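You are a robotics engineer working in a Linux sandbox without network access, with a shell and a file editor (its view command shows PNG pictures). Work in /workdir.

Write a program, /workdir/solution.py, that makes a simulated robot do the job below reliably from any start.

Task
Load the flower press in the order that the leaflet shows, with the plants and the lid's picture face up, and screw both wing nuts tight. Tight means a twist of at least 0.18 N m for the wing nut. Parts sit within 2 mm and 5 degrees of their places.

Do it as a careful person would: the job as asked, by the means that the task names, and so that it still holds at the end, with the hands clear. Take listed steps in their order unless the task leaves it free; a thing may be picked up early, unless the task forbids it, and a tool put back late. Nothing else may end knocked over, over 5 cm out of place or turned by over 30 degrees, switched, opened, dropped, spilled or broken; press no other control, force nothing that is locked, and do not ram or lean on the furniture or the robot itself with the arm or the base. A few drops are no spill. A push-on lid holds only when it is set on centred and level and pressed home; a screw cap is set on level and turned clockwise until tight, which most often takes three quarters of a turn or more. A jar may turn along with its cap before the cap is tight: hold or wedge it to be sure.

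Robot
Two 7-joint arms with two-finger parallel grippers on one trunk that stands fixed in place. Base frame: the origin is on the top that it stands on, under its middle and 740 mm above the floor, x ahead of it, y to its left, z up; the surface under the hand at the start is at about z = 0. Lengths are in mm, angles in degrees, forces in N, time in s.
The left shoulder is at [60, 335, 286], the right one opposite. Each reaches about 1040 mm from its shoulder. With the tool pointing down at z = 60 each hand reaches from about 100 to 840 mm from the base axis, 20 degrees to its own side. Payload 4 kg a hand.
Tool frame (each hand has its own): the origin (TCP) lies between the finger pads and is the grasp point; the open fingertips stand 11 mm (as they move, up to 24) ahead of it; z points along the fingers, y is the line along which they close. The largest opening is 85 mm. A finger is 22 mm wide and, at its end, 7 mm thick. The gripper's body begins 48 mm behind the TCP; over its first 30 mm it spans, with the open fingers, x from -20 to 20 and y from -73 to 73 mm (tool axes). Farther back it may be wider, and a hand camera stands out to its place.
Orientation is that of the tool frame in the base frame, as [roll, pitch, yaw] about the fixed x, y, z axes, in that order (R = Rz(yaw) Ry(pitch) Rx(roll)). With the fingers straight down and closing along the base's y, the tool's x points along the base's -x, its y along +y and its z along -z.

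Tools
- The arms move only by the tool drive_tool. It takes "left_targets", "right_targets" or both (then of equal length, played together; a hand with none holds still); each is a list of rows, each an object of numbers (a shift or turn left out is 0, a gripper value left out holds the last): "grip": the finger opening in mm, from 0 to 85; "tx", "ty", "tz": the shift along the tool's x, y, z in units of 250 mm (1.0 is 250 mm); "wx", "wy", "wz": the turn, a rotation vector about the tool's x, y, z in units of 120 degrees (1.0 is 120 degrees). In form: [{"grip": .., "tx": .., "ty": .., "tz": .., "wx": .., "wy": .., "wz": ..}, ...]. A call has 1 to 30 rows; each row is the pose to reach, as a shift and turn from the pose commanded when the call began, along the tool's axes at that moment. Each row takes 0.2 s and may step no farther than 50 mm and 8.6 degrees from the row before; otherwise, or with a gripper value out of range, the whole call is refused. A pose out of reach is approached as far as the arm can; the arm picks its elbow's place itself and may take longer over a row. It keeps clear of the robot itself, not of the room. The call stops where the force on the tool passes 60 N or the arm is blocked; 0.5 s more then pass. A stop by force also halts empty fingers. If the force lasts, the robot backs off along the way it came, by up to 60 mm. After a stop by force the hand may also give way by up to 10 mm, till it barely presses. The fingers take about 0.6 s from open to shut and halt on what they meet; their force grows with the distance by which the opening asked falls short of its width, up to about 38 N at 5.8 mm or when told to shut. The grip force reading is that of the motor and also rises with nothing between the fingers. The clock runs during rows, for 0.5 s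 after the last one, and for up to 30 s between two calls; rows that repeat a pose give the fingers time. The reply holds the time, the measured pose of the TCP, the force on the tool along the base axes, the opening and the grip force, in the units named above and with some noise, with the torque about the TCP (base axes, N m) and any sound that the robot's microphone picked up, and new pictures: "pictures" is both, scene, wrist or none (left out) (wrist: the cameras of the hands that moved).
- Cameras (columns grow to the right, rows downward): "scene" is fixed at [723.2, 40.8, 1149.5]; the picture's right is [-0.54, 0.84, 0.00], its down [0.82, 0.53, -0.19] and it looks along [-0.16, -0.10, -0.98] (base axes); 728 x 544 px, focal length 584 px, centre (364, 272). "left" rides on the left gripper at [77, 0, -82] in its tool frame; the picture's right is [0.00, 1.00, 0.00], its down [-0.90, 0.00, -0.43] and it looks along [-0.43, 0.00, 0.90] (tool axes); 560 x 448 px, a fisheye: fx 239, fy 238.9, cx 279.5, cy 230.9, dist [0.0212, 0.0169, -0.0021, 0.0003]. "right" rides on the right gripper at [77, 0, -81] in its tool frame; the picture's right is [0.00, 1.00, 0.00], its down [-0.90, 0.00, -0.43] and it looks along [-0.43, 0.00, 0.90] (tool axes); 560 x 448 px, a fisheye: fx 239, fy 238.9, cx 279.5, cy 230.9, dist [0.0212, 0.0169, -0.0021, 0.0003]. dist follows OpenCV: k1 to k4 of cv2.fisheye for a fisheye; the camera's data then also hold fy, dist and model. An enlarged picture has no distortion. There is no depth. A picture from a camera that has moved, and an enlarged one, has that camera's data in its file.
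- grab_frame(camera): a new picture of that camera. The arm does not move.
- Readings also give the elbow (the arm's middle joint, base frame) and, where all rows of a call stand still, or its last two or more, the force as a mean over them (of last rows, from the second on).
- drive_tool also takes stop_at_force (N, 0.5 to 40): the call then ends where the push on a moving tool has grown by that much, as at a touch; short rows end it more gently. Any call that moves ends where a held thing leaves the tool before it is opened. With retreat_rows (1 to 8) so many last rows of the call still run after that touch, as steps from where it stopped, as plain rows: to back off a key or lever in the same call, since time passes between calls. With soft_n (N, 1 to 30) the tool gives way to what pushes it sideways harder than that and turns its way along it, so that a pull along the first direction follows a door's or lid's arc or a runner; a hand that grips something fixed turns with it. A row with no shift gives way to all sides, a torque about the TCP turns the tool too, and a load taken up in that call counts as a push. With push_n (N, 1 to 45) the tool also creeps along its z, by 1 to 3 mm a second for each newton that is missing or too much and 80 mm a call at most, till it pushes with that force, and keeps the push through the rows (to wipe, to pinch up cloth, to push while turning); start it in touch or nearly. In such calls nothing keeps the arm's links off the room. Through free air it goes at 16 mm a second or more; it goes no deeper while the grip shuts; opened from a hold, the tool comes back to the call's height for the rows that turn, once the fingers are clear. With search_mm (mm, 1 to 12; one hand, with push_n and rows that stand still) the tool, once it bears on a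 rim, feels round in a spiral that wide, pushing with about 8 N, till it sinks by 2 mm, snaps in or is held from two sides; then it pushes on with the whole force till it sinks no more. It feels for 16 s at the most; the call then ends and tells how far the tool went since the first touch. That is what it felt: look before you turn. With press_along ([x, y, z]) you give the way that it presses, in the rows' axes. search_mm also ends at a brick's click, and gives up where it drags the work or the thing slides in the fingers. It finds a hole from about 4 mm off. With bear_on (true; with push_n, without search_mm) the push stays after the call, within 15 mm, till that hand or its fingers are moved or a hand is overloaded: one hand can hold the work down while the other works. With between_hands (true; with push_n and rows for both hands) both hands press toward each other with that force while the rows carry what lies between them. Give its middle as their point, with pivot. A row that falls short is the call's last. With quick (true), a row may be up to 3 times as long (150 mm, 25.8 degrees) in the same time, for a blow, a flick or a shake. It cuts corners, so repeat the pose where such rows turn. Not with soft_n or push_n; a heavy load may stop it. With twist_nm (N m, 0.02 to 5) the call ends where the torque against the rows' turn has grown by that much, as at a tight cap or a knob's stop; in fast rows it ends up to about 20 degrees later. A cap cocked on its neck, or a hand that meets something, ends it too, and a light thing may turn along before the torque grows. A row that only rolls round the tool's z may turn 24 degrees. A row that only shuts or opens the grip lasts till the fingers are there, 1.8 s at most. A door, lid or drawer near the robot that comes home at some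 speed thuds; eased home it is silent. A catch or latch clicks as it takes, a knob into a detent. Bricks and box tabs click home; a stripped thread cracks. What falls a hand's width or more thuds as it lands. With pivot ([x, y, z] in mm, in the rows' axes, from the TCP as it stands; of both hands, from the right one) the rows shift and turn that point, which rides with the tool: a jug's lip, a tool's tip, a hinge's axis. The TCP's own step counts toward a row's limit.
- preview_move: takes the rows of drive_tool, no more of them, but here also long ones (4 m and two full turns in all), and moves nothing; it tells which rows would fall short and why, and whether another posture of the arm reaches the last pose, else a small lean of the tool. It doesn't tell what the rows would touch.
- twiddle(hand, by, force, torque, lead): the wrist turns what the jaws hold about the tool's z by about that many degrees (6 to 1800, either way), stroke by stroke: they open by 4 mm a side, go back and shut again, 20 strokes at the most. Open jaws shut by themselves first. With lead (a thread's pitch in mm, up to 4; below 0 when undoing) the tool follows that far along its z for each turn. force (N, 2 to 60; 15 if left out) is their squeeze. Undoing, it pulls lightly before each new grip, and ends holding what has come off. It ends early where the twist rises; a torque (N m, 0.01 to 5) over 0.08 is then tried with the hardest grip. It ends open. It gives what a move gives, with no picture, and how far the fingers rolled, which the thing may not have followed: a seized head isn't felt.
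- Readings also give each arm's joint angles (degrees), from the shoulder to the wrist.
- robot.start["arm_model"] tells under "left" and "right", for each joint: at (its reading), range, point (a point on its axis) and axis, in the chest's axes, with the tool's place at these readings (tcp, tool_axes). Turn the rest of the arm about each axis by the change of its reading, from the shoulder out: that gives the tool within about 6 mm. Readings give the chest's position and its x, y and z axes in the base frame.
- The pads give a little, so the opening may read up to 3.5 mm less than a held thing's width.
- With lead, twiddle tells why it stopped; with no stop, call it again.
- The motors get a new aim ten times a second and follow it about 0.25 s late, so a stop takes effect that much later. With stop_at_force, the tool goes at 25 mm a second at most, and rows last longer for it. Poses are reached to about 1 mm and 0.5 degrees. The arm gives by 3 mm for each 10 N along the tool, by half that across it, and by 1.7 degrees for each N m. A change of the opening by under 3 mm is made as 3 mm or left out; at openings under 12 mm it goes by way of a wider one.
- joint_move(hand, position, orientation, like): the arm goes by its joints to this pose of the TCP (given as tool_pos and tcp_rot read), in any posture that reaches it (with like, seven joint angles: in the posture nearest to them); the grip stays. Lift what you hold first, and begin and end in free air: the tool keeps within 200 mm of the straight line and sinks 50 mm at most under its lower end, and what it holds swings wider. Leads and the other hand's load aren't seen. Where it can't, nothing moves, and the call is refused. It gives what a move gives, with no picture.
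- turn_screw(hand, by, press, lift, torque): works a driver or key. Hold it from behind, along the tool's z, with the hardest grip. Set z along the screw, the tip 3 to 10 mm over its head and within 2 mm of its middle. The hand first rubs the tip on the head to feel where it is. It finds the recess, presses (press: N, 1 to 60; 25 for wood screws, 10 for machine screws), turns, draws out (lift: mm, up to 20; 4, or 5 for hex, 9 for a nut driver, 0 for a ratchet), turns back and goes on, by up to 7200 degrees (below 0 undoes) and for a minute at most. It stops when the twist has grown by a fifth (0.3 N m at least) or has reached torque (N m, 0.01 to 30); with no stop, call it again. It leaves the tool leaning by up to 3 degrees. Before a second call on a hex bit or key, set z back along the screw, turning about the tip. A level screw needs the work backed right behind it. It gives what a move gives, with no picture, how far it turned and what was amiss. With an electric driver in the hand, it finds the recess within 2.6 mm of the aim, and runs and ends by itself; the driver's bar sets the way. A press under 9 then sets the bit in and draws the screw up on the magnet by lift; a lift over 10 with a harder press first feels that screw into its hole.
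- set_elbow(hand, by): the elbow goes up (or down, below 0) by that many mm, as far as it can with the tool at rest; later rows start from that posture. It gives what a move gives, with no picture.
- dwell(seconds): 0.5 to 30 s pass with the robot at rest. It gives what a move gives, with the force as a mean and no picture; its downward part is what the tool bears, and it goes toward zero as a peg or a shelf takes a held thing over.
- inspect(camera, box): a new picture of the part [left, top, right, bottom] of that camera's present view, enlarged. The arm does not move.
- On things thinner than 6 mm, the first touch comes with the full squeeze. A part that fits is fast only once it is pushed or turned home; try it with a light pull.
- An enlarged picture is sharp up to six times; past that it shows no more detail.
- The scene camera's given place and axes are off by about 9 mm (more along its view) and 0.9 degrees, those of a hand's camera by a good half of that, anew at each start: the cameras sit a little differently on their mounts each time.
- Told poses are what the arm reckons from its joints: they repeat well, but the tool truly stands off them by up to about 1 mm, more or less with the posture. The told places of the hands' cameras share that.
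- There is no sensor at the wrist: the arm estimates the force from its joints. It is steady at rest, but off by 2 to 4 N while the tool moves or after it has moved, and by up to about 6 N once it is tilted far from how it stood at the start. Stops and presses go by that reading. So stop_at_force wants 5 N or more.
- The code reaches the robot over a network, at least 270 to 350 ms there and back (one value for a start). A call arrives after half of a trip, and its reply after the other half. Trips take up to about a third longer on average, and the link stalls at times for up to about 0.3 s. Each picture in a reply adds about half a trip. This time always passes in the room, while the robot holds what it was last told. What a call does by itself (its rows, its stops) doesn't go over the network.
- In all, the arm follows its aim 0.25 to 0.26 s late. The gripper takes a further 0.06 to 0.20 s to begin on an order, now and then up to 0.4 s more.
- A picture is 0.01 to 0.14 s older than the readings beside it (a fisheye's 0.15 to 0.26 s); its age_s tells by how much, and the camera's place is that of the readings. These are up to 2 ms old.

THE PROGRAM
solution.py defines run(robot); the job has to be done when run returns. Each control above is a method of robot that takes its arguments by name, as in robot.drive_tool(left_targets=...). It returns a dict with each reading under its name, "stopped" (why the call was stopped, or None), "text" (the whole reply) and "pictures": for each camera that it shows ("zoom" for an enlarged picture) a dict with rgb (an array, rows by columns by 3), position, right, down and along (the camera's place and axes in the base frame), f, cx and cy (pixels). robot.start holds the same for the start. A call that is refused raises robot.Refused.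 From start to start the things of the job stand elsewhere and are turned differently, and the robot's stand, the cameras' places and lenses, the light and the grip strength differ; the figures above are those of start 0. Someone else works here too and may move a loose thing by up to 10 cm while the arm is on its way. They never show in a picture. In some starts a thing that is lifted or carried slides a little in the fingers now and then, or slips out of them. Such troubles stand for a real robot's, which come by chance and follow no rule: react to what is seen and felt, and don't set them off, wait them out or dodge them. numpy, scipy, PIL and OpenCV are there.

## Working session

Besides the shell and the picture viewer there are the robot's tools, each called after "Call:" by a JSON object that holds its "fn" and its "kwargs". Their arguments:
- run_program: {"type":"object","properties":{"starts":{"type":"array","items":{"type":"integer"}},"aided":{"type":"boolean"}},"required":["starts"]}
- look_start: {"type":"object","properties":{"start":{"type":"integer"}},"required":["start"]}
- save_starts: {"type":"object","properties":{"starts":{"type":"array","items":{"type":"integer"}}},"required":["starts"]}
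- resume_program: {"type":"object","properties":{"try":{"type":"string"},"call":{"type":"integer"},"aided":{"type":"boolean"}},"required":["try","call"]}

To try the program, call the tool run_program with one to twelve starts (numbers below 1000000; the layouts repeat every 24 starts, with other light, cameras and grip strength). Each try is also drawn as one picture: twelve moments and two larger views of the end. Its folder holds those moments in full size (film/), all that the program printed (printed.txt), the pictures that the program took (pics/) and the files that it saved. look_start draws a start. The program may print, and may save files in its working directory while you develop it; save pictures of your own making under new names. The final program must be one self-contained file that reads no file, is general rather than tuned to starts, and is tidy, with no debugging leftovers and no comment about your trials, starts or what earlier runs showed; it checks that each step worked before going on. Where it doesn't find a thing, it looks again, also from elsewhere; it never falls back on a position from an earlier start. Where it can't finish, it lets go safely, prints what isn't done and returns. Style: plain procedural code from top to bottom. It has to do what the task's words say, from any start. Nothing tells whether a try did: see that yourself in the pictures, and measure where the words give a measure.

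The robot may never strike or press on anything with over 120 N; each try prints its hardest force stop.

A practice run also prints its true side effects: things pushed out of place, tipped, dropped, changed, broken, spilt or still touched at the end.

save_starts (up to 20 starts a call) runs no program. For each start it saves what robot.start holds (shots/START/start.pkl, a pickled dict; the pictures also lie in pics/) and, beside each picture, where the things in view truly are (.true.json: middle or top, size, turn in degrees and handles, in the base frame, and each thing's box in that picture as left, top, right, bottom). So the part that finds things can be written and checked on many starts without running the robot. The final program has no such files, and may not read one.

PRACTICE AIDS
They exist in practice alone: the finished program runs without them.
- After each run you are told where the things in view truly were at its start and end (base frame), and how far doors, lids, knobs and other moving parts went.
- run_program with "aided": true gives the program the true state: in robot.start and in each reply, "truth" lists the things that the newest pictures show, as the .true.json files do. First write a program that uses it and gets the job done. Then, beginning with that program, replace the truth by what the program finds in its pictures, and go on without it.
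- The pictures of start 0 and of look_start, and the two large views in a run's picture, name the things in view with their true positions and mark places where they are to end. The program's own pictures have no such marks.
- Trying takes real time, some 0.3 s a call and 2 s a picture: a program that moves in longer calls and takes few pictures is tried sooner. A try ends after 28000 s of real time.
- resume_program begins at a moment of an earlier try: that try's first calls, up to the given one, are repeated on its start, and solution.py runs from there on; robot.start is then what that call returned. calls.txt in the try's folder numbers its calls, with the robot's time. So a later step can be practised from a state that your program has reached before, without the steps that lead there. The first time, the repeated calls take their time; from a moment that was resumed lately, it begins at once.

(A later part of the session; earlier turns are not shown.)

```bash
cd /workdir && cat parts/72_small* parts/74_grasp* parts/76_washer*
```

```text
# ---------------------------------------------------------------- finding washers and nuts
# Their frames have the origin in the middle of the foot and z along the hole; a nut's x runs along its wings.

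def part_model(kind):
    """A washer or nut as convex solids (outward normals with distances) and points along its sharp edges."""
    radius, height = (HUB_R, HUB_H) if kind == "nut" else (WASHER_R, WASHER_H)
    solids = [(np.vstack([ring(np.zeros(3), 1.0, 16)[0], Z, -Z]), np.r_[np.full(16, radius), height, 0])]
    lines = [ring(z * Z, r, int(4.8 * r)) for z in (0, height) for r in (radius, 4.1)]
    if kind == "nut":
        corners = np.array([[x, WING_Y, z] for x, z in WING])
        runs = np.roll(corners, -1, axis=0) - corners
        normals = unit(np.cross(Y, runs))
        distances = np.r_[(normals * corners).sum(axis=1), WING_Y, WING_Y]
        solids += [(np.vstack([normals * [side, 1, 1], Y, -Y]), distances) for side in (1, -1)]
        for corner, run in zip(corners, runs):
            count = int(np.linalg.norm(run) / 1.3) + 1
            points = corner + (np.arange(count)[:, None] + 0.5) / count * run
            for mirror in ((1, 1, 1), (1, -1, 1), (-1, 1, 1), (-1, -1, 1)):
                lines.append((points * mirror, np.tile(unit(run) * mirror, (count, 1))))
    return {"solids": solids, "radius": radius, "height": height,
            "points": np.vstack([line[0] for line in lines]), "tangents": np.vstack([line[1] for line in lines])}


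def part_edges(kind, view, pose):
    """The points and tangents of the edges that a view shows of a part, in the part's frame."""
    model, eye = state["models"][kind], local(pose, camera_pose(view)[0])
    flanks = np.array([side * model["radius"] * unit(np.cross(Z, eye)) + z * Z
                       for side in (1, -1) for z in np.arange(1, model["height"], 1.2)])
    points = np.vstack([model["points"], flanks])
    tangents = np.vstack([model["tangents"], np.tile(Z, (len(flanks), 1))])
    visible = np.ones(len(points), bool)
    for normals, distances in model["solids"]:
        room, rate = distances - 0.1 - points @ normals.T, (eye - points) @ normals.T
        reach = room / np.where(np.abs(rate) < 1e-9, 1e-9, rate)
        visible &= np.where(rate < 0, reach, 0).max(axis=1, initial=0) >= np.where(rate >= 0, reach, 1).min(axis=1)
    return points[visible], tangents[visible]


def middle_of(kind, pose):
    return place(pose, MIDDLE[kind] * Z)


def shrunk(view, point, scale):
    """An enlarged picture brought to about that many pixels for each mm at a point."""
    factor = min(1.0, scale * np.linalg.norm(point - camera_pose(view)[0]) / view["f"][0])
    size = np.round(np.array(view["rgb"].shape[1::-1]) * factor).astype(int)
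    factor = size / view["rgb"].shape[1::-1]
    rgb = cv2.resize(view["rgb"], size.tolist(), interpolation=cv2.INTER_AREA)
    return dict(view, rgb=rgb, f=view["f"] * factor, c=(view["c"] + 0.5) * factor - 0.5)


def attitudes(kind, upright):
    """The ways in which a part may stand and, unless it is known to be upright, lie or lean."""
    if kind == "washer":
        return [np.eye(3)] + [turn(yaw * Z) @ turn(tilt * X) for yaw in range(0, 360, 30) for tilt in (15, 30, 45)]
    lying = [turn(yaw * Z) @ turn(tilt * X) @ turn(roll * Z) for yaw in range(0, 360, 12)
             for tilt in (55, 75, 92, 112, 130) for roll in (-18, 0, 18)]
    rolled = [turn(yaw * Z) @ turn(tilt * X) @ turn(roll * Z) for yaw in range(0, 360, 15)
              for tilt in (70, 92, 114) for roll in (-60, -38, 38, 60, 90)]
    steep = [turn(yaw * Z) @ turn(tilt * X) @ turn(roll * Z) for yaw in range(0, 360, 30)
             for tilt in (28, 155) for roll in range(0, 180, 20)]
    return [turn(yaw * Z) for yaw in range(0, 180, 6)] + ([] if upright else lying + rolled + steep)


def guess_parts(kind, views, centre, reach, rises, upright):
    """Slide a part over the pictures in every attitude. Gives scores and poses, the best first."""
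    views = [shrunk(view, centre, 2.0) for view in views]
    maps = [np.array([cv2.GaussianBlur(cv2.dilate(layer, np.ones((2, 2))), (0, 0), 0.7) for layer in edge_maps(view, 0.7)])
            for view in views]
    steps = np.arange(-reach, reach + 0.1, 0.6)
    places = centre + np.stack(np.meshgrid(steps, steps, rises), axis=-1).reshape(-1, len(rises), 3)
    shifts = [(project(view, places) - project(view, centre)).astype(np.float32) for view in views]
    found = []
    for axes in attitudes(kind, upright):
        pose, total = (centre - MIDDLE[kind] * axes[:, 2], axes), 0
        for view, layers, shift in zip(views, maps, shifts):
            points, tangents = part_edges(kind, view, pose)
            span = int(np.abs(shift).max()) + 1
            total = total + sample(shift_scores(view, layers, place(pose, points), tangents @ axes.T, span), shift + span)
        best = np.unravel_index(np.argmax(total), total.shape)
        found.append((total[best] / len(views), (pose[0] + places[best] - centre, axes)))
    return sorted(found, key=lambda item: -item[0])


def part_match(kind, view, pose):
    """How clearly a picture shows edges where a part in that pose has them (0 to 1)."""
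    view = shrunk(view, pose[0], 4.0)
    points, tangents = part_edges(kind, view, pose)
    shown = ~behind_gripper(view, place(pose, points))
    if shown.sum() < 15:
        return 0.0
    return float(shift_scores(view, edge_maps(view, 0.8), place(pose, points[shown]), tangents[shown] @ pose[1].T, 1).max())


def fit_part(kind, views, pose, reaches=(1.8, 1.2, 0.8, 0.5), spread=(5, 5, 5, 20, 20, 20), frame=np.eye(3)):
    """Fit a part's edges to pictures; spread bounds its shift and turn in a frame. Gives its pose and its match."""
    middle = (middle_of(kind, pose), pose[1])
    scales = [view["f"][0] / np.linalg.norm(middle[0] - camera_pose(view)[0]) for view in views]
    step = np.zeros(6 + 2 * len(views))

    def pose_at(x):
        return compose(nudge(middle, np.r_[frame @ x[:3], frame @ x[3:6]]), (-MIDDLE[kind] * Z, np.eye(3)))

    def slipped(x):
        """Each picture may be off by a little, as the arm is."""
        return [dict(view, c=view["c"] + scale * slip) for view, scale, slip in zip(views, scales, x[6:].reshape(-1, 2))]

    def residuals(x):
        errors = [misfit(dict(edges, view=view), pose_at(x), 0.0) / edges["scale"] for edges, view in zip(found, slipped(x))]
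        return np.r_[np.arcsinh(np.concatenate(errors) / 0.2), x[:6] / spread, (x[:6] / spread) ** 2, x[6:] / VIEW_SLIP]

    for reach in reaches:
        found, pose = [], pose_at(step)
        for view in slipped(step):
            points, tangents = part_edges(kind, view, pose)
            pixels, across, scale, _, good = find_edges(view, place(pose, points), tangents @ pose[1].T, reach, 1.0)
            found.append({"points": points[good], "pixels": pixels[good], "across": across[good], "scale": scale[good]})
        if sum(len(edges["points"]) for edges in found) < 15:
            return pose, 0.0
        step = least_squares(residuals, step, loss="soft_l1", x_scale=np.r_[1, 1, 1, 5, 5, 5, np.ones(len(step) - 6)],
                             max_nfev=12).x
    pose = pose_at(step)
    match = float(np.mean([part_match(kind, view, pose) for view in slipped(step)]))
    middle = middle_of(kind, pose)
    rates = np.vstack([(project(view, middle + frame.T) - project(view, middle)).T / scale for view, scale in zip(views, scales)])
    shift = np.linalg.solve(rates.T @ rates + np.diag((0.1 / np.array(spread[:3])) ** 2), rates.T @ step[6:])
    return (pose[0] + frame @ shift, pose[1]), match


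def part_in(kind, views, centre, reach, rises, upright=False):
    """The pose of the part that enlarged pictures of one place show, and how well it matches."""
    fits, tried = [], []
    for _, pose in guess_parts(kind, views, centre, reach, rises, upright):
        if len(fits) < 5 and all(pose_gap(pose, other)[0] > 4 or pose_gap(pose, other)[1] > 20 for other in tried):
            tried.append(pose)
            fits.append(fit_part(kind, views, pose))
    pose = max(fits, key=lambda fit: fit[1])[0]
    if len(views) > 1:
        axes = turn(heading(pose[1][:, 0]) * Z) if lean(pose[1][:, 2]) < 12 else pose[1]
        fits += [fit_part(kind, views, (pose[0] + rise * Z, axes), (1.2, 0.8, 0.5)) for rise in (-1.2, 0, 1.2)]
    return max(fits, key=lambda fit: fit[1])


def clutter(view, centre, size):
    """Places where a picture shows edges of all directions, as a small part has them; the clearest first."""
    rgb, seen, points = plane_view(view, (at_height(centre, 12), np.eye(3)), size, 1.0)
    seen = cv2.erode((seen & ~behind_gripper(view, points)).astype(np.uint8), np.ones((21, 21)))
    maps = edge_maps({"rgb": 60 * np.log(rgb + 25)}, 0.8)
    strength = [cv2.GaussianBlur(np.maximum(layer - 0.15, 0), (0, 0), 7) for layer in maps]
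    score = np.sort(strength, axis=0)[:4].mean(axis=0) * seen
    rows, columns = np.nonzero((score > 0.02) & (score == cv2.dilate(score, np.ones((21, 21)))))
    return points[rows, columns][np.argsort(-score[rows, columns])]


def over_lid(point, margin=0.0):
    x, y, _ = local(state["press"], point)
    return abs(x) < PLATE[0] / 2 + margin and abs(y) < PLATE[1] / 2 + margin


def is_fitted(kind, point):
    return any(flat_gap(point, bolt_tip(end)) < 24 for end in state["fitted"][kind])


def measure_part(hand, kind, centre):
    """Look at a part closely from four sides. Gives its pose and the pictures, or None."""
    axes = facing(hand, 90)
    z = 105 if over_lid(centre, 130) else 78
    for _ in range(2):
        views = []
        for x, y in ((0, 0), (15, 65), (15, -65), (70, 0)):
            travel(hand, camera_over(hand, centre + axes @ [x, y, 0], axes, z), z, grip=85)
            views.append(zoom(hand, centre, 36))
        pose, match = part_in(kind, views, centre, 9, np.arange(-10.5, 10.6, 1.5))
        keep("part", views, pose, kind)
        say("part", kind, middle_of(kind, pose), lean(pose[1][:, 2]), 90 - lean(pose[1][:, 0]), match)
        if match > 0.4:
            return None if is_fitted(kind, pose[0]) else (pose, views)
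        pose, match = part_in(kind, views[:1], centre, 16, [0.0])
        if match < 0.36:
            break
        centre = middle_of(kind, pose)
    return None


def spot_part(hand, kind, x, y):
    """Look down from a height and try the likely places round there. Gives what measure_part gives."""
    travel(hand, (np.array([max(x + 40, 400), y, 165.0]), facing(hand, 165)), 130, grip=85)
    view = look(hand)
    keep("spot", view)
    eye, places, on_lid = camera_pose(view)[0], [], []
    for point in clutter(view, np.array([x, y, 0]), (300, 380)):
        high = eye + (point - eye) * (eye[2] - LID_TOP - 5) / (eye[2] - point[2])
        if over_lid(high):
            on_lid.append(high)
        elif point[0] > 335 or abs(point[1]) > 290:
            places.append(point)
    likely = []
    for point in places[:5] + on_lid[:6] + places[5:8]:
        if not is_fitted(kind, point):
            close = zoom(hand, point, 36)
            pose, match = part_in(kind, [close], point, 12, [0.0])
            keep("try", close, pose, kind)
            say("  try", kind, point, match)
            if match > 0.36:
                likely.append((match, at_height(middle_of(kind, pose), point[2])))
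            if match > 0.5:
                break
    for _, centre in sorted(likely, key=lambda item: -item[0])[:3]:
        found = measure_part(hand, kind, centre)
        if found is not None:
            return found
    return None


def find_part(hand, kind, near):
    """A loose washer or nut: first where it was last seen, then over the hand's side of the table."""
    park(OTHER[hand])
    stations = [(x, y * SIDE[hand]) for x, y in ((520, 400), (380, 420), (630, 400), (540, 200), (400, 170),
                                                 (500, 0), (620, 0), (500, 540), (500, -150))]
    for x, y in ([] if near is None else [near[:2]]) + stations:
        found = spot_part(hand, kind, x, y)
        if found is not None:
            return found
    return None


# ---------------------------------------------------------------- taking washers and nuts

def ground_round(kind, pose, views):
    """Heights on a 1 mm grid round a loose part: the mat where any picture shows it, else the board."""
    centre, mat = at_height(middle_of(kind, pose), 0), False
    for view in views:
        rgb, seen, _ = plane_view(view, (centre, np.eye(3)), (100, 100), 1.0)
        mat = mat | (cv2.medianBlur(is_mat(rgb).astype(np.uint8), 3) > 0) & seen
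    disc = cv2.getStructuringElement(cv2.MORPH_ELLIPSE, (17, 17) if kind == "nut" else (25, 25))
    heights = BOARD_TOP * cv2.morphologyEx((~mat).astype(np.uint8), cv2.MORPH_OPEN, disc)
    lowest = place(pose, state["models"][kind]["points"])[:, 2].min()
    floor = min((0, BOARD_TOP, BLOCK_TOP, LID_TOP), key=lambda level: abs(level - lowest))
    return centre, cv2.dilate(np.maximum(heights, floor), np.ones((3, 3)))


def height_under(points, ground):
    """The height of the ground, or of the loaded press, under each point."""
    cells = np.clip(np.round(points[..., :2] - ground[0][:2]).astype(int) + 50, 0, 100)
    x, y, _ = np.moveaxis(local(state["press"], points), -1, 0)
    off_bolt = np.hypot(np.abs(x) - BOLT_X, y)
    off_base = np.maximum(np.abs(x) - BASE[0] / 2, np.abs(y) - BASE[1] / 2)
    nut = (off_bolt < 19) & np.isin(np.sign(x), state["fitted"]["nut"])
    press = np.select([nut, off_bolt < 5, off_bolt < 11, off_base < -2, off_base < 1],
                      [NUT_SEAT + 20, BOLT_TOP, LID_TOP + WASHER_H, LID_TOP, BASE_TOP])
    return np.maximum(ground[1][cells[..., 0], cells[..., 1]], press)


def gripper_points(width):
    """Points under the fingers, their links, the body and the camera, as the hand shuts on a thing that wide."""
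    half, tip = width / 2, tip_reach(width)
    fingers = [[x, side * (half + y), tip - z] for x in np.linspace(-11.5, 11.5, 7) for side in (1, -1)
               for y, z in ((1, 0), (4, 0), (7.5, 0), (11, 0), (15, 12), (19, 26))]
    links = [[x, y * (half + 40), tip - 34] for x in (-20, 0, 20) for y in np.linspace(-1, 1, 9)]
    body = [[x, y, -48] for x in (-20, 20) for y in (-73, -50, 50, 73)]
    camera = [[x, y, -60] for x in (60, 100) for y in (-22, 22)]
    return np.array(fingers + links + body + camera)


def deepest(point, axes, width, ground, most):
    """The grasp with the fingertips as far past a point as the ground lets them go, and how far that is."""
    depths = np.arange(most - 22, most + 0.1, 0.5)
    places = point + np.outer(depths - tip_reach(width), axes[:, 2])
    points = places[:, None] + gripper_points(width) @ axes.T
    clear = np.cumprod((points[..., 2] > height_under(points, ground) + 0.2).all(axis=1)).sum()
    return (places[max(clear - 1, 0)], axes), depths[max(clear - 1, 0)]


def check_part(hand, kind, pose):
    """See a part again from just over it, its height being known. Gives its pose, or None if it has gone."""
    middle = middle_of(kind, pose)
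    view = zoom(hand, middle, 30)
    points, tangents = part_edges(kind, view, pose)
    shift = best_shift(view, place(pose, points), tangents @ pose[1].T, middle, 7)[0] - middle
    seen, match = fit_part(kind, [view], (pose[0] + shift, pose[1]), (1.2, 0.8, 0.5), (3, 3, 0.1, 1, 1, 5))
    keep("check", view, seen, kind)
    say("check", kind, seen[0] - pose[0], match)
    return seen if match > 0.33 else None


def take_part(hand, kind, pose, grasp, width, touch, give=3.2):
    """Reach a grasp that was planned for a part's pose and lift the part. Gives its pose in the tool, or None."""
    travel(hand, backed_off(grasp, 45), 105 if over_lid(pose[0], 130) else 78, grip=width + 8)
    move(hand, backed_off(grasp, 24), step=15)
    seen = check_part(hand, kind, pose)
    if seen is not None:
        grasp = (grasp[0] + at_height(middle_of(kind, seen) - middle_of(kind, pose), 0), grasp[1])
        reach_down(hand, grasp, touch)
        held = compose(invert(state["pose"][hand]), seen)
        say("reached", local(grasp, state["pose"][hand][0]))
        if pose_gap(grasp, state["pose"][hand])[0] < 9 and width - give < set_grip(hand, 0) < width + 2.5:
            state["taken from"] = state["aim"][hand]
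            move(hand, raised(state["aim"][hand], 14), step=5)
            return held[0] - middle_of(kind, held) * Y, held[1]
        say("MISSED", state["width"][hand], width)
        set_grip(hand, width + 8)
    state["missed"].append(grasp)
    move(hand, backed_off(state["aim"][hand], 50), step=15)
    return None


def carry_in(hand):
    """Bring a held part from the hand's side of the table to the press, low so that it can't fall far."""
    gate = camera_over(hand, bolt_tip(end_for(hand)), facing(hand, 90), 66)
    if SIDE[hand] * (state["aim"][hand][0][1] - gate[0][1]) > 0:
        travel(hand, gate, 66, step=30)


def held_part(hand, kind, held):
    """Where a part sits in the fingers now, in the tool's frame, or None if it can't be made out."""
    if not gripping(hand):
        return None
    tool = state["pose"][hand]
    view = zoom(hand, middle_of(kind, compose(tool, held)), 26)
    hinge = middle_of(kind, held)
    reaches = (1.6, 1.0, 0.6, 0.4)
    best, most = fit_part(kind, [view], compose(tool, held), reaches, (1, 1, 0.1, 0.5, 0.5, 8), tool[1])
    say("  firm", most)
    for count, (x, z, pitch) in enumerate(product((0, -3, 3), (0, 3), (0, -14, 14))):
        if count == 1 and most > 0.5:
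            break
        guess = compose((hinge + [x, 0, z], turn(pitch * Y)), (held[0] - hinge, held[1]))
        pose, match = fit_part(kind, [view], compose(tool, guess), reaches, (3, 1, 1.5, 4, 15, 8), tool[1])
        if match > most + 0.03:
            best, most = pose, match
    keep("inhand", view, best, kind)
    now = compose(invert(tool), best)
    say("inhand", kind, now[0], now[0] - held[0], turn_of(now[1] @ held[1].T), most)
    return now if most > 0.33 else None


# ---------------------------------------------------------------- putting washers and nuts on the bolts

def end_for(hand):
    """The end of the press that lies on a hand's side."""
    return int(SIDE[hand] * np.sign(state["press"][1][1, 0]))


def sight_bolt(hand, z):
    """Find the bolt on the hand's side afresh, from straight over it. Tells whether it was found."""
    end, axes, laden = end_for(hand), facing(hand, 90), gripping(hand)
    for attempt in range(4):
        travel(hand, camera_over(hand, bolt_tip(end), axes, z), z, step=25)
        if laden and not gripping(hand):
            break
        tip = find_bolt(hand, bolt_tip(end), 14)
        if tip is not None:
            state["press"] = (state["press"][0] + tip - bolt_tip(end), state["press"][1])
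            return True
        if state["holding"]:
            break
        search_press(hand, axes, attempt)
    return False


def over_bolt(hand, held, yaw, rise):
    """The tool pose that puts a held part upright over the bolt on the hand's side."""
    axis = -held[1][:, 2]
    axes = facing(hand, yaw) @ turn(unit(np.cross(axis, Z)) * lean(axis))
    return state["tip"] + rise * Z - axes @ held[0], axes


def line_up(hand, kind, held, yaw):
    """Bring a held part to just over its bolt, by sight of both. Gives its pose in the tool, or None."""
    state["tip"] = bolt_tip(end_for(hand))
    travel(hand, over_bolt(hand, held, yaw, 27), 100, step=25)
    held = held_part(hand, kind, held)
    tip = None if held is None else find_bolt(hand, state["tip"], 4)
    if tip is None:
        return None
    state["tip"] = tip
    move(hand, over_bolt(hand, held, yaw, 8), step=10)
    settle(hand, over_bolt(hand, held, yaw, 3), 0.45)
    return held if gripping(hand) else None


def washer_seated(hand):
    """The height of the washer on the hand's bolt over its place, or None if there is none."""
    tip = find_bolt(hand, bolt_tip(end_for(hand)))
    if tip is None:
        return None
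    view = zoom(hand, at_height(tip, LID_TOP + 4), 26)
    fits = [fit_part("washer", [view], (at_height(tip, LID_TOP + rise), np.eye(3)), spread=(0.3, 0.3, 2, 8, 8, 1))
            for rise in (0, 2.5, 5, 7.5)]
    pose, match = max(fits, key=lambda fit: fit[1])
    keep("washer on", view, pose, "washer")
    say("washer on", pose[0] - at_height(tip, LID_TOP), lean(pose[1][:, 2]), match)
    return pose[0][2] - LID_TOP if match > 0.38 and flat_gap(pose[0], tip) < 2 else None


def thread_washer(hand, held):
    """Lower a held washer over its bolt and let it go on the lid."""
    carry_in(hand)
    for _ in range(4):
        if not gripping(hand) or not sight_bolt(hand, 100):
            return False
        lined = line_up(hand, "washer", held, 90)
        if lined is None:
            continue
        lowest = place(state["pose"][hand], np.vstack([fingertip_corners(2 * WASHER_R), lined[0]]))[:, 2].min()
        move(hand, raised(state["aim"][hand], LID_TOP + 1.0 - lowest), step=2, stop_at_force=6)
        held = held_part(hand, "washer", lined) or lined
        foot = place(state["pose"][hand], held[0])
        say("washer foot", foot - state["tip"])
        if foot[2] < BOLT_TOP - 3.5:
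            let_go(hand, 32, 30)
            return True
        move(hand, raised(state["aim"][hand], 25), step=8)
    return False


def washer_grasp(hand, pose, ground):
    """The best way to take a washer across, down its axis, and whether the fingers go on to the ground."""
    axis, on_post = pose[1][:, 2], abs(pose[0][2] - BLOCK_TOP) < 2.5
    tilt = turn(unit(np.cross(Z, axis)) * lean(axis)) if lean(axis) > 6 else np.eye(3)
    options = []
    for yaw, offset in product(range(-90, 170, 15), (0, -6, 6)):
        axes = tilt @ facing(hand, yaw)
        grasp, depth = deepest(pose[0] - offset * axes[:, 0], axes, 2 * WASHER_R, ground, -0.5)
        cost = min(-depth, 3) - depth / 10 + 5 * abs(axes[2, 1]) + abs(offset) / 12 + abs(yaw - 90) / 300
        options.append((cost, backed_off(grasp, -3 * on_post), not on_post))
    return best_option(options)


def add_washer(hand):
    """Put a washer on the bolt on a hand's side, trying again after a miss or a slip."""
    near = None
    for _ in range(10):
        found = find_part(hand, "washer", near)
        if found is None:
            return False
        pose, views = found
        near = pose[0]
        if flat_gap(pose[0], bolt_tip(end_for(hand))) > 4:
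            grasp, touch = washer_grasp(hand, pose, ground_round("washer", pose, views))
            held = take_part(hand, "washer", pose, grasp, 2 * WASHER_R, touch)
            if held is None:
                continue
            if not thread_washer(hand, held):
                put_back(hand)
            near = state["pose"][hand][0]
        if flat_gap(near, bolt_tip(end_for(hand))) < 30:
            travel(hand, (at_height(bolt_tip(end_for(hand)), 105), facing(hand, 90)), 105, grip=45)
            if washer_seated(hand) is not None:
                return True
    return False
```

```bash
cd /workdir && cat parts/78_nut* parts/80_screw* parts/90_run* tmp/e7.py tmp/shim.py
```

```text
# ---------------------------------------------------------------- standing a nut up

def wing_grasp(hand, pose, ground):
    """The best way to take a lying nut by its wing tips, the camera on the wings' side, and its width; or None."""
    rims = np.array([[[side * x, y, z] for x, z in np.linspace(WING[2], WING[3], 5) for y in (-WING_Y, WING_Y)]
                     for side in (1, -1)])
    contact, along, across = place(pose, WING[3][1] * Z), pose[1][:, 2], pose[1][:, 0]
    options = []
    for share, pitch, offset in product((0, 0.5, 1), (0, 8, 16, 24), range(-4, 15, 2)):
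        closing = unit(across * [1, 1, share])
        under = unit(closing * closing[2] - Z)
        ahead = np.cross(closing, under) * np.sign(np.cross(closing, under) @ along)
        axes = np.column_stack([ahead, np.cross(under, ahead), under]) @ turn(-pitch * Y)
        grasp, _ = deepest(contact - offset * axes[:, 0], axes, WING_SPAN, ground, 7)
        x, _, z = np.moveaxis(local(grasp, place(pose, rims)), -1, 0)
        cover = np.minimum(11 - np.abs(x), tip_reach(WING_SPAN) - z)
        hold = np.minimum(cover, 4 - 0.35 * (WING[3][1] - rims[..., 2])).max(axis=1).min()
        swing = np.degrees(np.arccos(-axes[:, 2] @ along))
        below = -local(pose, place(grasp, fingertip_corners(WING_SPAN)))[:, 2].min()
        skew = np.degrees(np.arccos(min(closing @ across, 1)))
        cost = -hold + 0.05 * max(swing - 75, 0) + 0.1 * max(swing - 92, 0) + 0.3 * max(below + 1.5, 0)
        if hold > 1.6 and swing < 118 and skew < 25 and wrist_span(hand, grasp) > 260:
            options.append((cost + 0.03 * skew + 0.02 * abs(offset), grasp, WING_SPAN - 0.5))
    return best_option(options)


def pinch_grasp(hand, pose, ground):
    """The best way to take a nut from above however it lies, and its width between the fingers."""
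    cloud, centre = place(pose, state["models"]["nut"]["points"]), place(pose, 6 * Z)
    options = []
    for yaw, pitch, offset in product(range(-110, 170, 10), (0, -14, 14, -28, 28), (0, -6, 6)):
        axes = facing(hand, yaw) @ turn(pitch * Y)
        x, y, _ = local((centre, axes), cloud).T
        y = y[np.abs(x + offset) < 12.5]
        width, square = np.ptp(y), np.abs(axes[:, 1] @ pose[1]).max()
        grasp, depth = deepest(centre + axes @ [-offset, y.min() + width / 2, 0], axes, width, ground, 7)
        cost = -min(depth, 5) + 15 * (1 - square) + width / 10 + abs(pitch) / 14 + abs(offset) / 6 + abs(yaw - 45) / 200
        if wrist_span(hand, grasp) > 260:
            options.append((cost, grasp, width))
    return best_option(options)


def set_on_lid(hand, held, axes, spot):
    """Set a held nut down at a spot on the lid with the tool turned so. Gives where its middle is, or None."""
    width = state["width"][hand]
    solid = np.vstack([place(held, state["models"]["nut"]["points"]), fingertip_corners(width)]) @ axes.T
    goal = (at_height(spot - axes @ place(held, 4 * Z), LID_TOP - solid[:, 2].min()), axes)
    say("stand", lean(axes @ held[1][:, 2]), goal[0], (axes @ held[0])[2] - solid[:, 2].min())
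    if not move(hand, (at_height(goal[0], 108), axes), raised(goal, 6), step=12) or not gripping(hand):
        return None
    move(hand, raised(goal, -2.5), step=1.5, stop_at_force=5)
    ease(hand)
    centre = middle_of("nut", compose(state["pose"][hand], held))
    say("stood", state["pose"][hand][0] - goal[0])
    set_grip(hand, width + 12)
    high = raised(state["aim"][hand], 50)
    move(hand, raised(state["aim"][hand], 10), high, (high[0], facing(hand, 90)), step=15)
    return centre


def bring_nut(hand, held, by_wings):
    """Put a held nut on the lid beside its bolt, stood up if it is held by its wing tips. Gives its place, or None."""
    carry_in(hand)
    if not gripping(hand) or not sight_bolt(hand, 108):
        return None
    axes, inward = facing(hand, 90), -end_for(hand) * state["press"][1][:, 0]
    if not by_wings:
        return set_on_lid(hand, held, axes, bolt_tip(end_for(hand)) + 42 * inward)
    held, inward = held_part(hand, "nut", held), -SIDE[hand] * Y
    if held is None:
        return None
    axis = axes @ held[1][:, 2]
    axes = turn(unit(np.cross(axis, Z)) * lean(axis)) @ axes
    axes = turn((heading(inward) - heading(axes[:, 2])) * Z) @ axes
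    axes = turn(np.cross(Z, inward) * max(lean(-axes[:, 2]) - 86, 0)) @ axes
    return set_on_lid(hand, held, axes, bolt_tip(end_for(hand)) + 33 * inward)


def on_bolt(hand, pose):
    """Whether a nut sits on the bolt on the hand's side."""
    return lean(pose[1][:, 2]) < 12 and pose[0][2] > NUT_SEAT - 1.3 and flat_gap(pose[0], bolt_tip(end_for(hand))) < 12


def upright_nut(hand, near):
    """Get a nut to stand upright on the lid beside the hand's bolt, unless it is on it. Gives its pose, or None."""
    found, misses = None, 0
    for _ in range(14):
        found = found or find_part(hand, "nut", near)
        if found is None:
            return None
        pose, views = found
        beside = over_lid(pose[0], -3) and 26 < flat_gap(pose[0], bolt_tip(end_for(hand))) < 54
        if on_bolt(hand, pose) or (beside and lean(pose[1][:, 2]) < 12):
            return pose
        ground = ground_round("nut", pose, views)
        wings = wing_grasp(hand, pose, ground) if misses % 3 < 2 and lean(pose[1][:, 2]) > 55 else None
        plan = wings or pinch_grasp(hand, pose, ground)
        if plan is None:
            return None
        keep("ground", ground, pose, plan)
        say("wings" if wings else "pinch", plan[1:], lean(-plan[0][1][:, 2]), yaw_of(hand, plan[0][1]), local(plan[0], place(pose, WING[3][1] * Z)))
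        held = take_part(hand, "nut", pose, *plan, touch=True, give=3.2 if wings else plan[1] - 6)
        misses = misses + 1 if held is None else 0
        centre = middle_of("nut", pose) if held is None else bring_nut(hand, held, wings is not None)
        put_back(hand)
        near = state["pose"][hand][0] if centre is None else centre
        found = None if centre is None else measure_part(hand, "nut", centre)
    return None

# ---------------------------------------------------------------- screwing a nut on

def hold_press(hand):
    """Take the lid across its width at the hand's own end, leaning away from the other end."""
    park(OTHER[hand])
    for attempt in range(4):
        press, end = state["press"], end_for(hand)
        axes = down(heading(-end * press[1][:, 0]))
        travel(hand, (at_height(place(press, end * 70 * X), 125), axes), 110, grip=72)
        view = look(hand)
        seen = press_in(view, press[0], 120)
        keep("holdview", view)
        if seen is None or flat_gap(seen[0], press[0]) > 22:
            search_press(hand, axes, attempt)
            continue
        # This view shows the long sides well and the ends badly, so the place along the press is kept.
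        press = state["press"] = (place(seen, local(seen, press[0]) * X), seen[1])
        axes = down(heading(-end * press[1][:, 0])) @ turn(38 * Y)
        grasp = backed_off((at_height(place(press, end * 72 * X), LID_TOP - 9), axes), tip_reach(PLATE[1]))
        move(hand, (at_height(grasp[0], 125), axes), raised(grasp, 25), step=20)
        if move(hand, grasp, step=5, stop_at_force=8):
            set_grip(hand, 0)
            if holds(hand, PLATE[1], 2.5):
                state["holding"] = hand
                return True
        let_go(hand, 72, 70)
    return False


def release_press():
    hand, state["holding"] = state["holding"], None
    if hand is not None:
        let_go(hand, 72, 70)


def start_nut(hand, pose):
    """Take a standing nut by its hub, set it on its bolt and give it a first turn under a light push."""
    if not sight_bolt(hand, 105):
        return False
    yaw = wrap(yaw_of(hand, down(heading(pose[1][:, 0]))) + 40, 180) - 40
    grasp = (pose[0] + (2.2 + tip_reach(2 * HUB_R)) * Z, facing(hand, yaw))
    held = take_part(hand, "nut", pose, grasp, 2 * HUB_R, False)
    if held is None or not travel(hand, (at_height(bolt_tip(end_for(hand)), 105), grasp[1]), step=15):
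        return False
    held = line_up(hand, "nut", held, 5 - 135 * SIDE[hand])
    if held is None:
        return False
    move(hand, raised(state["aim"][hand], -8), step=1, stop_at_force=5)
    say("touch", place(state["pose"][hand], held[0]) - state["tip"])
    tip, (position, axes) = state["tip"], state["aim"][hand]
    spins = [turn(-angle * Z) for angle in np.arange(7.5, 271, 7.5)]
    move(hand, *[(tip + spin @ (position - tip), spin @ axes) for spin in spins], push_n=5, twist_nm=STOP_TWIST)
    say("started", place(state["pose"][hand], held[0]) - state["tip"])
    set_grip(hand, WINGS_CLEAR)
    state["aim"][hand] = state["pose"][hand]
    return True


def stroke_axes(hand, angle):
    """The tool's axes when it has come that far in a clockwise stroke of half a turn."""
    return facing(hand, 28 + SIDE[hand] * (angle - 90))


def stroke_angle(hand, axes):
    """Where in a stroke the fingers lie flat against wings that run along the x of these axes."""
    return wrap(heading(stroke_axes(hand, 70)[:, 0]) - heading(axes[:, 0]), 180) + 70


def roll_rows(angle, step=12.5):
    return [{"wz": float(part / 120)} for part in np.linspace(0, angle, int(abs(angle) / step) + 2)[1:]]


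def play(hand, rows, **options):
    """Run rows that only roll and shift along the tool's z. Tells whether they ran to their end."""
    stopped = note(state["robot"].drive_tool(**{hand + "_targets": rows}, **options))["stopped"]
    goal = compose(state["aim"][hand], (250 * rows[-1].get("tz", 0) * Z, turn(120 * rows[-1].get("wz", 0) * Z)))
    state["aim"][hand] = state["pose"][hand] if stopped else goal
    return not stopped


def nut_on_bolt(hand):
    """See the nut on the hand's bolt from two sides. Gives its pose, or None."""
    tip = bolt_tip(end_for(hand))
    travel(hand, (at_height(tip, 107), stroke_axes(hand, 180)), 107, grip=WINGS_CLEAR)
    views = [zoom(hand, tip + 4 * Z, 30)]
    play(hand, roll_rows(-180))
    views.append(zoom(hand, tip + 4 * Z, 30))
    pose, match = part_in("nut", views, tip + 4 * Z, 8, np.arange(-4.5, 4.6, 1.5), upright=True)
    keep("on", views, pose, "nut")
    say("on bolt", pose[0] - tip, heading(pose[1][:, 0]), lean(pose[1][:, 2]), match)
    return pose if match > 0.4 and pose[0][2] < BOLT_TOP else None


def lasting_twist(hand):
    """Turn a little farther and let go. Gives the twist that the nut held against the resting hand, in N m."""
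    rows = roll_rows(6, 2.5)
    play(hand, rows + rows[-1:] * 2)
    loaded = state["moment"][hand][2]
    set_grip(hand, WINGS_CLEAR)
    return loaded - state["moment"][hand][2]


def run_down(hand, pose):
    """Turn a nut by its wings, stroke by stroke, till it stops the hand. Gives the twist that it holds."""
    angle, height = stroke_angle(hand, pose[1]), pose[0][2]
    play(hand, roll_rows(angle))
    settle(hand, (at_height(pose[0], height + 12 + tip_reach(0)), stroke_axes(hand, angle)), 0.7, 2)
    for _ in range(17):
        play(hand, [{"grip": 0.0}, {"tz": 1.5 / 250}])
        if state["width"][hand] < 1.5:
            break
        if play(hand, roll_rows(180 - angle, 12.5 if height > NUT_SEAT + 2.5 else 7.5), twist_nm=STOP_TWIST):
            sink, back, angle = min(PITCH * (180 - angle) / 360, max(height - NUT_SEAT, 0)), -180, 0
            height -= sink
        else:
            torque = lasting_twist(hand)
            say("stopped", height, torque, state["width"][hand])
            if torque > TIGHT:
                return torque
            angle, sink = stroke_angle(hand, state["pose"][hand][1]), 0
            back = wrap(heading(state["aim"][hand][1][:, 0]) - heading(stroke_axes(hand, angle)[:, 0]) + 90) - 90
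        rows = [{"grip": WINGS_CLEAR}] + roll_rows(back)
        play(hand, rows + [dict(rows[-1], tz=(sink - 1.5) / 250)])
    set_grip(hand, WINGS_CLEAR)
    return 0.0


def tighten(hand):
    """Run the nut down its bolt till it is tight, and see that it sits on the washer."""
    torque = 0.0
    for _ in range(4):
        pose = nut_on_bolt(hand)
        if pose is None:
            return False
        if torque > TIGHT and pose[0][2] < NUT_SEAT + 2.3:
            return True
        torque = run_down(hand, pose)
    return False


def add_nut(hand):
    """Screw a nut tight on the bolt on a hand's side, trying again after a miss or a slip."""
    near = None
    for _ in range(7):
        pose = upright_nut(hand, near)
        if pose is None:
            return False
        tight = hold_press(OTHER[hand]) and (on_bolt(hand, pose) or start_nut(hand, pose)) and tighten(hand)
        put_back(hand)
        release_press()
        if tight:
            return True
        near = pose[0]
    return False


def check_nut(hand):
    """Try a nut again that was tightened before the other one."""
    tight = hold_press(OTHER[hand]) and tighten(hand)
    release_press()
    return tight


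# ---------------------------------------------------------------- the job

def begin(robot):
    state.clear()
    state.update(robot=robot, pose={}, width={}, squeeze={}, moment={}, joints={}, lens={}, seat={}, plates=[], stack=[], missed=[],
                 busy="right", mount={name: np.zeros(6) for name in (*HANDS, "scene")})
    state.update(models={kind: part_model(kind) for kind in MIDDLE}, fitted={kind: [] for kind in MIDDLE}, holding=None)
    note(robot.start)
    state["aim"] = dict(state["pose"])
    for hand in HANDS:
        state["lens"][hand] = make_view(robot.start["pictures"][hand], hand)
        state["seat"][hand] = compose(invert(state["pose"][hand]), state["lens"][hand]["told"])


def do_job():
    """Go through the leaflet's steps. Gives what isn't done, or None."""
    if not all(calibrate(hand) for hand in HANDS):
        return "the base of the press wasn't found; nothing is loaded"
    survey_plates("right", 470, -290)
    for count, kind in enumerate(ORDER):
        if not add_plate(kind):
            return "not loaded: " + ", ".join(ORDER[count:]) + ", the washers and the nuts"
        state["stack"].append(kind)
    return fasten()


def fasten():
    for kind, add in (("washer", add_washer), ("nut", add_nut)):
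        for hand in HANDS:
            if not add(hand):
                return f"the {hand} {kind} and the steps after it"
            state["fitted"][kind].append(end_for(hand))
            say("DONE", kind, hand)
    return None if check_nut(HANDS[0]) else "the last check of the first nut"


def clear_hands():
    """Set down what is still held and take both hands away."""
    release_press()
    for hand in HANDS:
        park(hand)


def run(robot):
    begin(robot)
    left = do_job()
    clear_hands()
    say("END", left)
    print("The press is loaded and both wing nuts are tight." if left is None else "Not done: " + left + ".")

# ---- experiment: drop things on purpose, no running down
DROP = {"plate": 0.28, "washer": 0.5, "nut": 0.5}
_D = {"budget": None, "order": {}, "count": {}, "rng": None, "kind": "plate"}
class _Dropper:
    def __init__(s, r): s._r = r; s.start = r.start; s.Refused = r.Refused
    def __getattr__(s, name): return getattr(s._r, name)
    def drive_tool(s, **kw):
        hand = [h for h in HANDS if h + '_targets' in kw][0]
        rows = kw[hand + '_targets']
        for r in rows:
            if 'grip' in r: _D['order'][hand] = r['grip']
        if _D['budget'] is not None and hand == _D['hand'] and gripping(hand) and len(kw) == 1 and 'grip' not in rows[0]:
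            P = np.array([[0, 0, 0]] + [[r.get(k, 0) * 250 for k in ('tx', 'ty', 'tz')] for r in rows])
            d = np.cumsum(np.linalg.norm(np.diff(P, axis=0), axis=1))
            if d[-1] > _D['budget']:
                k = int(np.argmax(d > _D['budget'])); _D['budget'] = None
                w = min(state['width'][hand] + 14, 85)
                rows = rows[:k] + [dict(r, grip=w) for r in (rows[k:k + 2])]
                s._r.drive_tool(**{hand + '_targets': rows})
                r = dict(s._r.drive_tool(**{hand + '_targets': [{'grip': _D['order'][hand]}] * 2}))
                r['stopped'] = 'the held thing left the tool'
                say('DROP', _D['kind'], r[hand + '_tool_pos'])
                return r
            _D['budget'] -= d[-1]
        return s._r.drive_tool(**kw)
def _arm(hand, kind, span):
    key = (kind, len(state['stack']), hand if kind != 'plate' else '')
    _D['budget'] = None
    if _D['rng'].random() < DROP[kind] and _D['count'].get(key, 0) < 2:
        _D['count'][key] = _D['count'].get(key, 0) + 1
        _D.update(budget=_D['rng'].uniform(15, span), hand=hand, kind=kind)
_pick_plate, _take_part, _begin, _hold = pick_plate, take_part, begin, hold_press
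def pick_plate(hand, *a):
    _D['budget'] = None
    r = _pick_plate(hand, *a)
    if r is not None: _arm(hand, 'plate', 620)
    return r
def take_part(hand, kind, pose, *a, **k):
    _D['budget'] = None
    r = _take_part(hand, kind, pose, *a, **k)
    if r is not None: _arm(hand, kind, 70 + 1.3 * flat_gap(pose[0], bolt_tip(end_for(hand))))
    return r
def begin(robot):
    _D['rng'] = np.random.default_rng(int(robot.start['left_tool_pos'][0] * 10 + robot.start['right_tool_pos'][0] * 1000))
    _begin(_Dropper(robot))
def tighten(hand):
    return nut_on_bolt(hand) is not None
def check_nut(hand):
    return True

# ---- dev shim
import pickle, traceback
np.set_printoptions(suppress=True, linewidth=200, precision=2)
_LOG = []
_KEEP = []
def say(*a):
    a = [round(float(x), 2) if isinstance(x, (float, np.floating)) else x for x in a]
    _LOG.append('[%d %.0fs] ' % (_N[0], _N[1]) + ' '.join(str(x) for x in a))
_N = [0, 0.0]
def keep(tag, *things):
    def small(t):
        if isinstance(t, dict) and 'rgb' in t:
            return dict(t, rgb=cv2.imencode('.png', t['rgb'].astype(np.uint8))[1])
        if isinstance(t, list): return [small(u) for u in t]
        return t
    _KEEP.append((tag, _N[0], {h: m.copy() for h, m in state['mount'].items()}, [small(t) for t in things]))
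class _Spy:
    def __init__(s, r): s._r = r; s.start = r.start; s.Refused = r.Refused
    def __getattr__(s, name):
        f = getattr(s._r, name)
        def g(**kw):
            r = f(**kw); _N[0] += 1
            if 'time_s' in r: _N[1] = r['time_s']
            if 'truth' in r: state['truth'] = r['truth']
            if 'left_tool_pos' in r:
                hs = [h for h in HANDS if h + '_targets' in kw or kw.get('hand') == h] or HANDS
                extra = {k: v for k, v in kw.items() if not k.endswith('_targets')}
                for h in hs:
                    _LOG.append('   #%d %s %s %s %s F%s M%s w%s/%s J%s %s %s' % (_N[0], name[:5], h[0], r[h + '_tool_pos'], r[h + '_tcp_rot'], r[h + '_force'], r[h + '_moment'], r[h + '_gripper_width'], r[h + '_finger_force'], [int(round(a)) for a in r[h + '_joint angles']], extra or '', r['stopped'] or ''))
                odd = [l for l in r['text'].split('\n') if not l.startswith(('left_', 'right_', 'chest', 'time_s', 'left joints allow', 'right joints allow'))]
                if odd: _LOG.append('   TEXT ' + ' | '.join(odd))
            return r
        return g
_run = run
def run(robot):
    try:
        _run(_Spy(robot))
    except Exception:
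        _LOG.append(traceback.format_exc()); print(traceback.format_exc()[-600:])
    open('log.txt', 'w').write('\n'.join(_LOG) + '\n')
    pickle.dump((state.get('seat'), _KEEP), open('keep.pkl', 'wb'))
```

```bash
cd /workdir && cat sm.sh lg.sh; ls runs/024_start10; cat runs/024_start10/printed.txt; ./sm.sh 024_start10 '.' 150 | grep -v -E 'bolt|spacing|press\?|held|ends|entered' | head -90
```

```text
#!/bin/bash
# sm.sh NNN [regex]: say-lines only
./lg.sh $1 400 | grep -v '^#' | grep -E "${2:-.}" | sed 's/  */ /g; s/\[ /[/g; s/ \]/]/g' | cut -c1-${3:-130}
#!/bin/bash
cat /workdir/runs/$1/log.txt | sed 's/, /,/g; s/^   //; s/ drive//; s/stopped in row \([0-9]*\) ([a-z]* hand)/STOP\1/; s/the force on the tool changed by as much as was asked; the commanded pose.*/force/' | grep -v '^TEXT STOP' | cut -c1-${2:-220}
calls.txt
film
film.png
keep.pkl
log.txt
pics
printed.txt
solution.py
Not done: not loaded: blotter, card, lid, the washers and the nuts.
[15 28s] cal left 6 [0.05 1.89 -5.78 -0.35 0.25 0.22] [442.84 -34.04 14.] 83.62 0.52
[23 38s] rise 1.31 [[-0.01,0.0],[-0.09,0.23],[-0.21,-0.31],[0.31,0.08]]
[36 64s] cal right 6 [0.81 0.6 -7.84 0.16 -0.2 -0.25] [442.53 -33.63 14.] 83.71 0.49
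[44 75s] rise 1.54 [[0.12,-0.08],[0.24,-0.26],[-0.18,0.26],[-0.19,0.08]]
[49 81s] plate card [497.73 -305.98 22.97] 87.95 1.68
[50 81s] plate card [415.59 -303.76 22.2] 88.15 0.36
[51 81s] plate daisy [579.58 -309.39 22.88] 88.67 1.45
[52 81s] plate blotter [333.76 -300.92 21.19] 88.2 0.39
[55 90s] close card [415.29 -303.58 22.38] 88.13 0.45 1.0
[55 90s] grasp [415.13 -311.54 35.75] 88.13 0.45 28.85
[62 100s] between 6.25 [0.03 -0.06 0.1] 1.0
[83 128s] seated card card
[88 133s] close daisy [579.04 -308.8 21.24] 88.16 0.55 1.0
[88 133s] grasp [578.65 -316.77 35.6] 88.16 0.55 30.17
[92 139s] between 7.06 [0.29 -0.19 0.66] 1.0
[113 167s] seated daisy daisy
[118 172s] close blotter [333.04 -300.89 21.26] 88.12 0.33 1.0
[118 172s] grasp [332.86 -308.87 35.63] 88.12 0.33 40.0
[122 178s] between 7.4 [0.08 0.26 0.87] 1.0
[143 207s] seated blotter blotter
[148 212s] close card [497.09 -306.26 21.85] 88.17 0.06 1.0
[148 212s] grasp [496.83 -314.27 35.2] 88.17 0.06 40.0
[152 218s] between 7.81 [0.06 0.2 0.56] 1.0
[173 245s] seated card card
[185 264s] plate blotter [504.4 222.87 19.51] 93.74 1.82
[186 264s] plate fern [421.83 216.77 19.59] 94.03 0.31
[187 264s] plate card [586.78 228.47 21.84] 93.85 2.56
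[188 264s] plate lid [339.67 211.18 28.32] 94.15 0.87
[191 274s] close fern [421.76 216.81 21.47] 93.95 0.29 1.0
[191 274s] grasp [421.16 224.74 35.85] 86.05 0.29 29.77
[195 280s] between 5.84 [-0.19 0.3 0.04] 1.0
[215 307s] seated fern fern
[220 312s] close blotter [503.46 222.61 21.23] 93.93 0.27 1.0
[220 312s] grasp [502.97 230.56 35.6] 86.07 0.27 30.05
[225 320s] between 6.51 [0.04 -0.03 0.37] 1.0
[230 329s] FAILED to thread blotter
[235 334s] plate blotter [498.55 -52.66 10.61] 83.36 18.75
[236 334s] plate fern [440.92 -34.63 31.56] 83.54 1.38
[237 334s] plate card [586.98 220.55 23.21] 96.36 4.64
[241 354s] close blotter [496.67 -51.74 10.07] 83.24 14.86 1.0
[241 354s] grasp [496.95 -59.78 24.97] 83.23 7.43 6.24
[248 367s] close blotter [498.01 -51.86 3.4] 83.55 0.18 1.0
[248 367s] grasp [497.15 -59.77 21.77] 83.55 0.18 3.36
[255 380s] close blotter [504.03 -52.4 3.25] 83.52 1.07 1.0
[255 380s] grasp [502.79 -60.31 21.6] 83.52 1.07 8.83
[262 393s] close blotter [508. -52.46 2.96] 83.55 0.25 1.0
[262 393s] grasp [507.18 -60.42 21.31] 83.55 0.25 13.43
[269 404s] between -1.81 [0.21 0.19 1.31] 1.0
[269 404s] MISSED 61.1
[275 415s] close blotter [508.28 -51.78 3.22] 83.56 0.22 1.0
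[275 415s] grasp [509.11 -43.84 21.58] -96.44 0.22 13.45
[279 422s] between -2.01 [-0.2 -0.44 1.2] 1.0
[279 422s] MISSED 61.1
[285 432s] close blotter [508.04 -52.43 3.09] 83.54 0.22 1.0
[285 432s] grasp [505.39 -76.23 21.52] 83.54 0.22 13.38
[291 441s] between -3.35 [-0.1 -0.05 0.01] 1.0
[291 441s] MISSED 61.1
[297 452s] close blotter [508.39 -51.97 3.28] 83.57 0.17 1.0
[297 452s] grasp [511.08 -28.17 21.7] -96.43 0.17 13.73
[301 459s] between -3.04 [-0.28 -0.34 0.11] 1.0
[301 459s] MISSED 61.1
[307 470s] close blotter [508.07 -52.42 3.53] 83.54 0.2 1.0
[307 470s] grasp [507.22 -60.41 21.87] 83.54 0.2 13.45
[312 478s] between -2.28 [-0.02 0.16 0.81] 1.0
[312 478s] MISSED 61.1
[317 483s] close blotter [507.95 -52.39 2.78] 83.57 0.28 1.0
[317 483s] grasp [504.45 -84.17 21.19] 83.57 0.28 13.35
[322 490s] between -3.42 [0.38 0.07 -0.07] 1.0
[322 490s] MISSED 61.1
[328 501s] close blotter [508.24 -51.96 2.55] 83.56 0.35 1.0
[328 501s] grasp [511.73 -20.2 20.99] -96.45 0.35 13.43
[333 509s] between -3.94 [-0.03 -0.12 0.5] 1.0
[333 509s] MISSED 60.8
[338 515s] close blotter [508.12 -51.89 3.14] 83.53 0.74 1.0
[338 515s] grasp [508.78 -43.94 21.5] -96.47 0.74 13.04
[344 524s] between -2.53 [0.05 -0.35 1.41] 1.0
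[344 524s] MISSED 60.2
[349 536s] END not loaded: blotter,card,lid,the washers and the nuts
```

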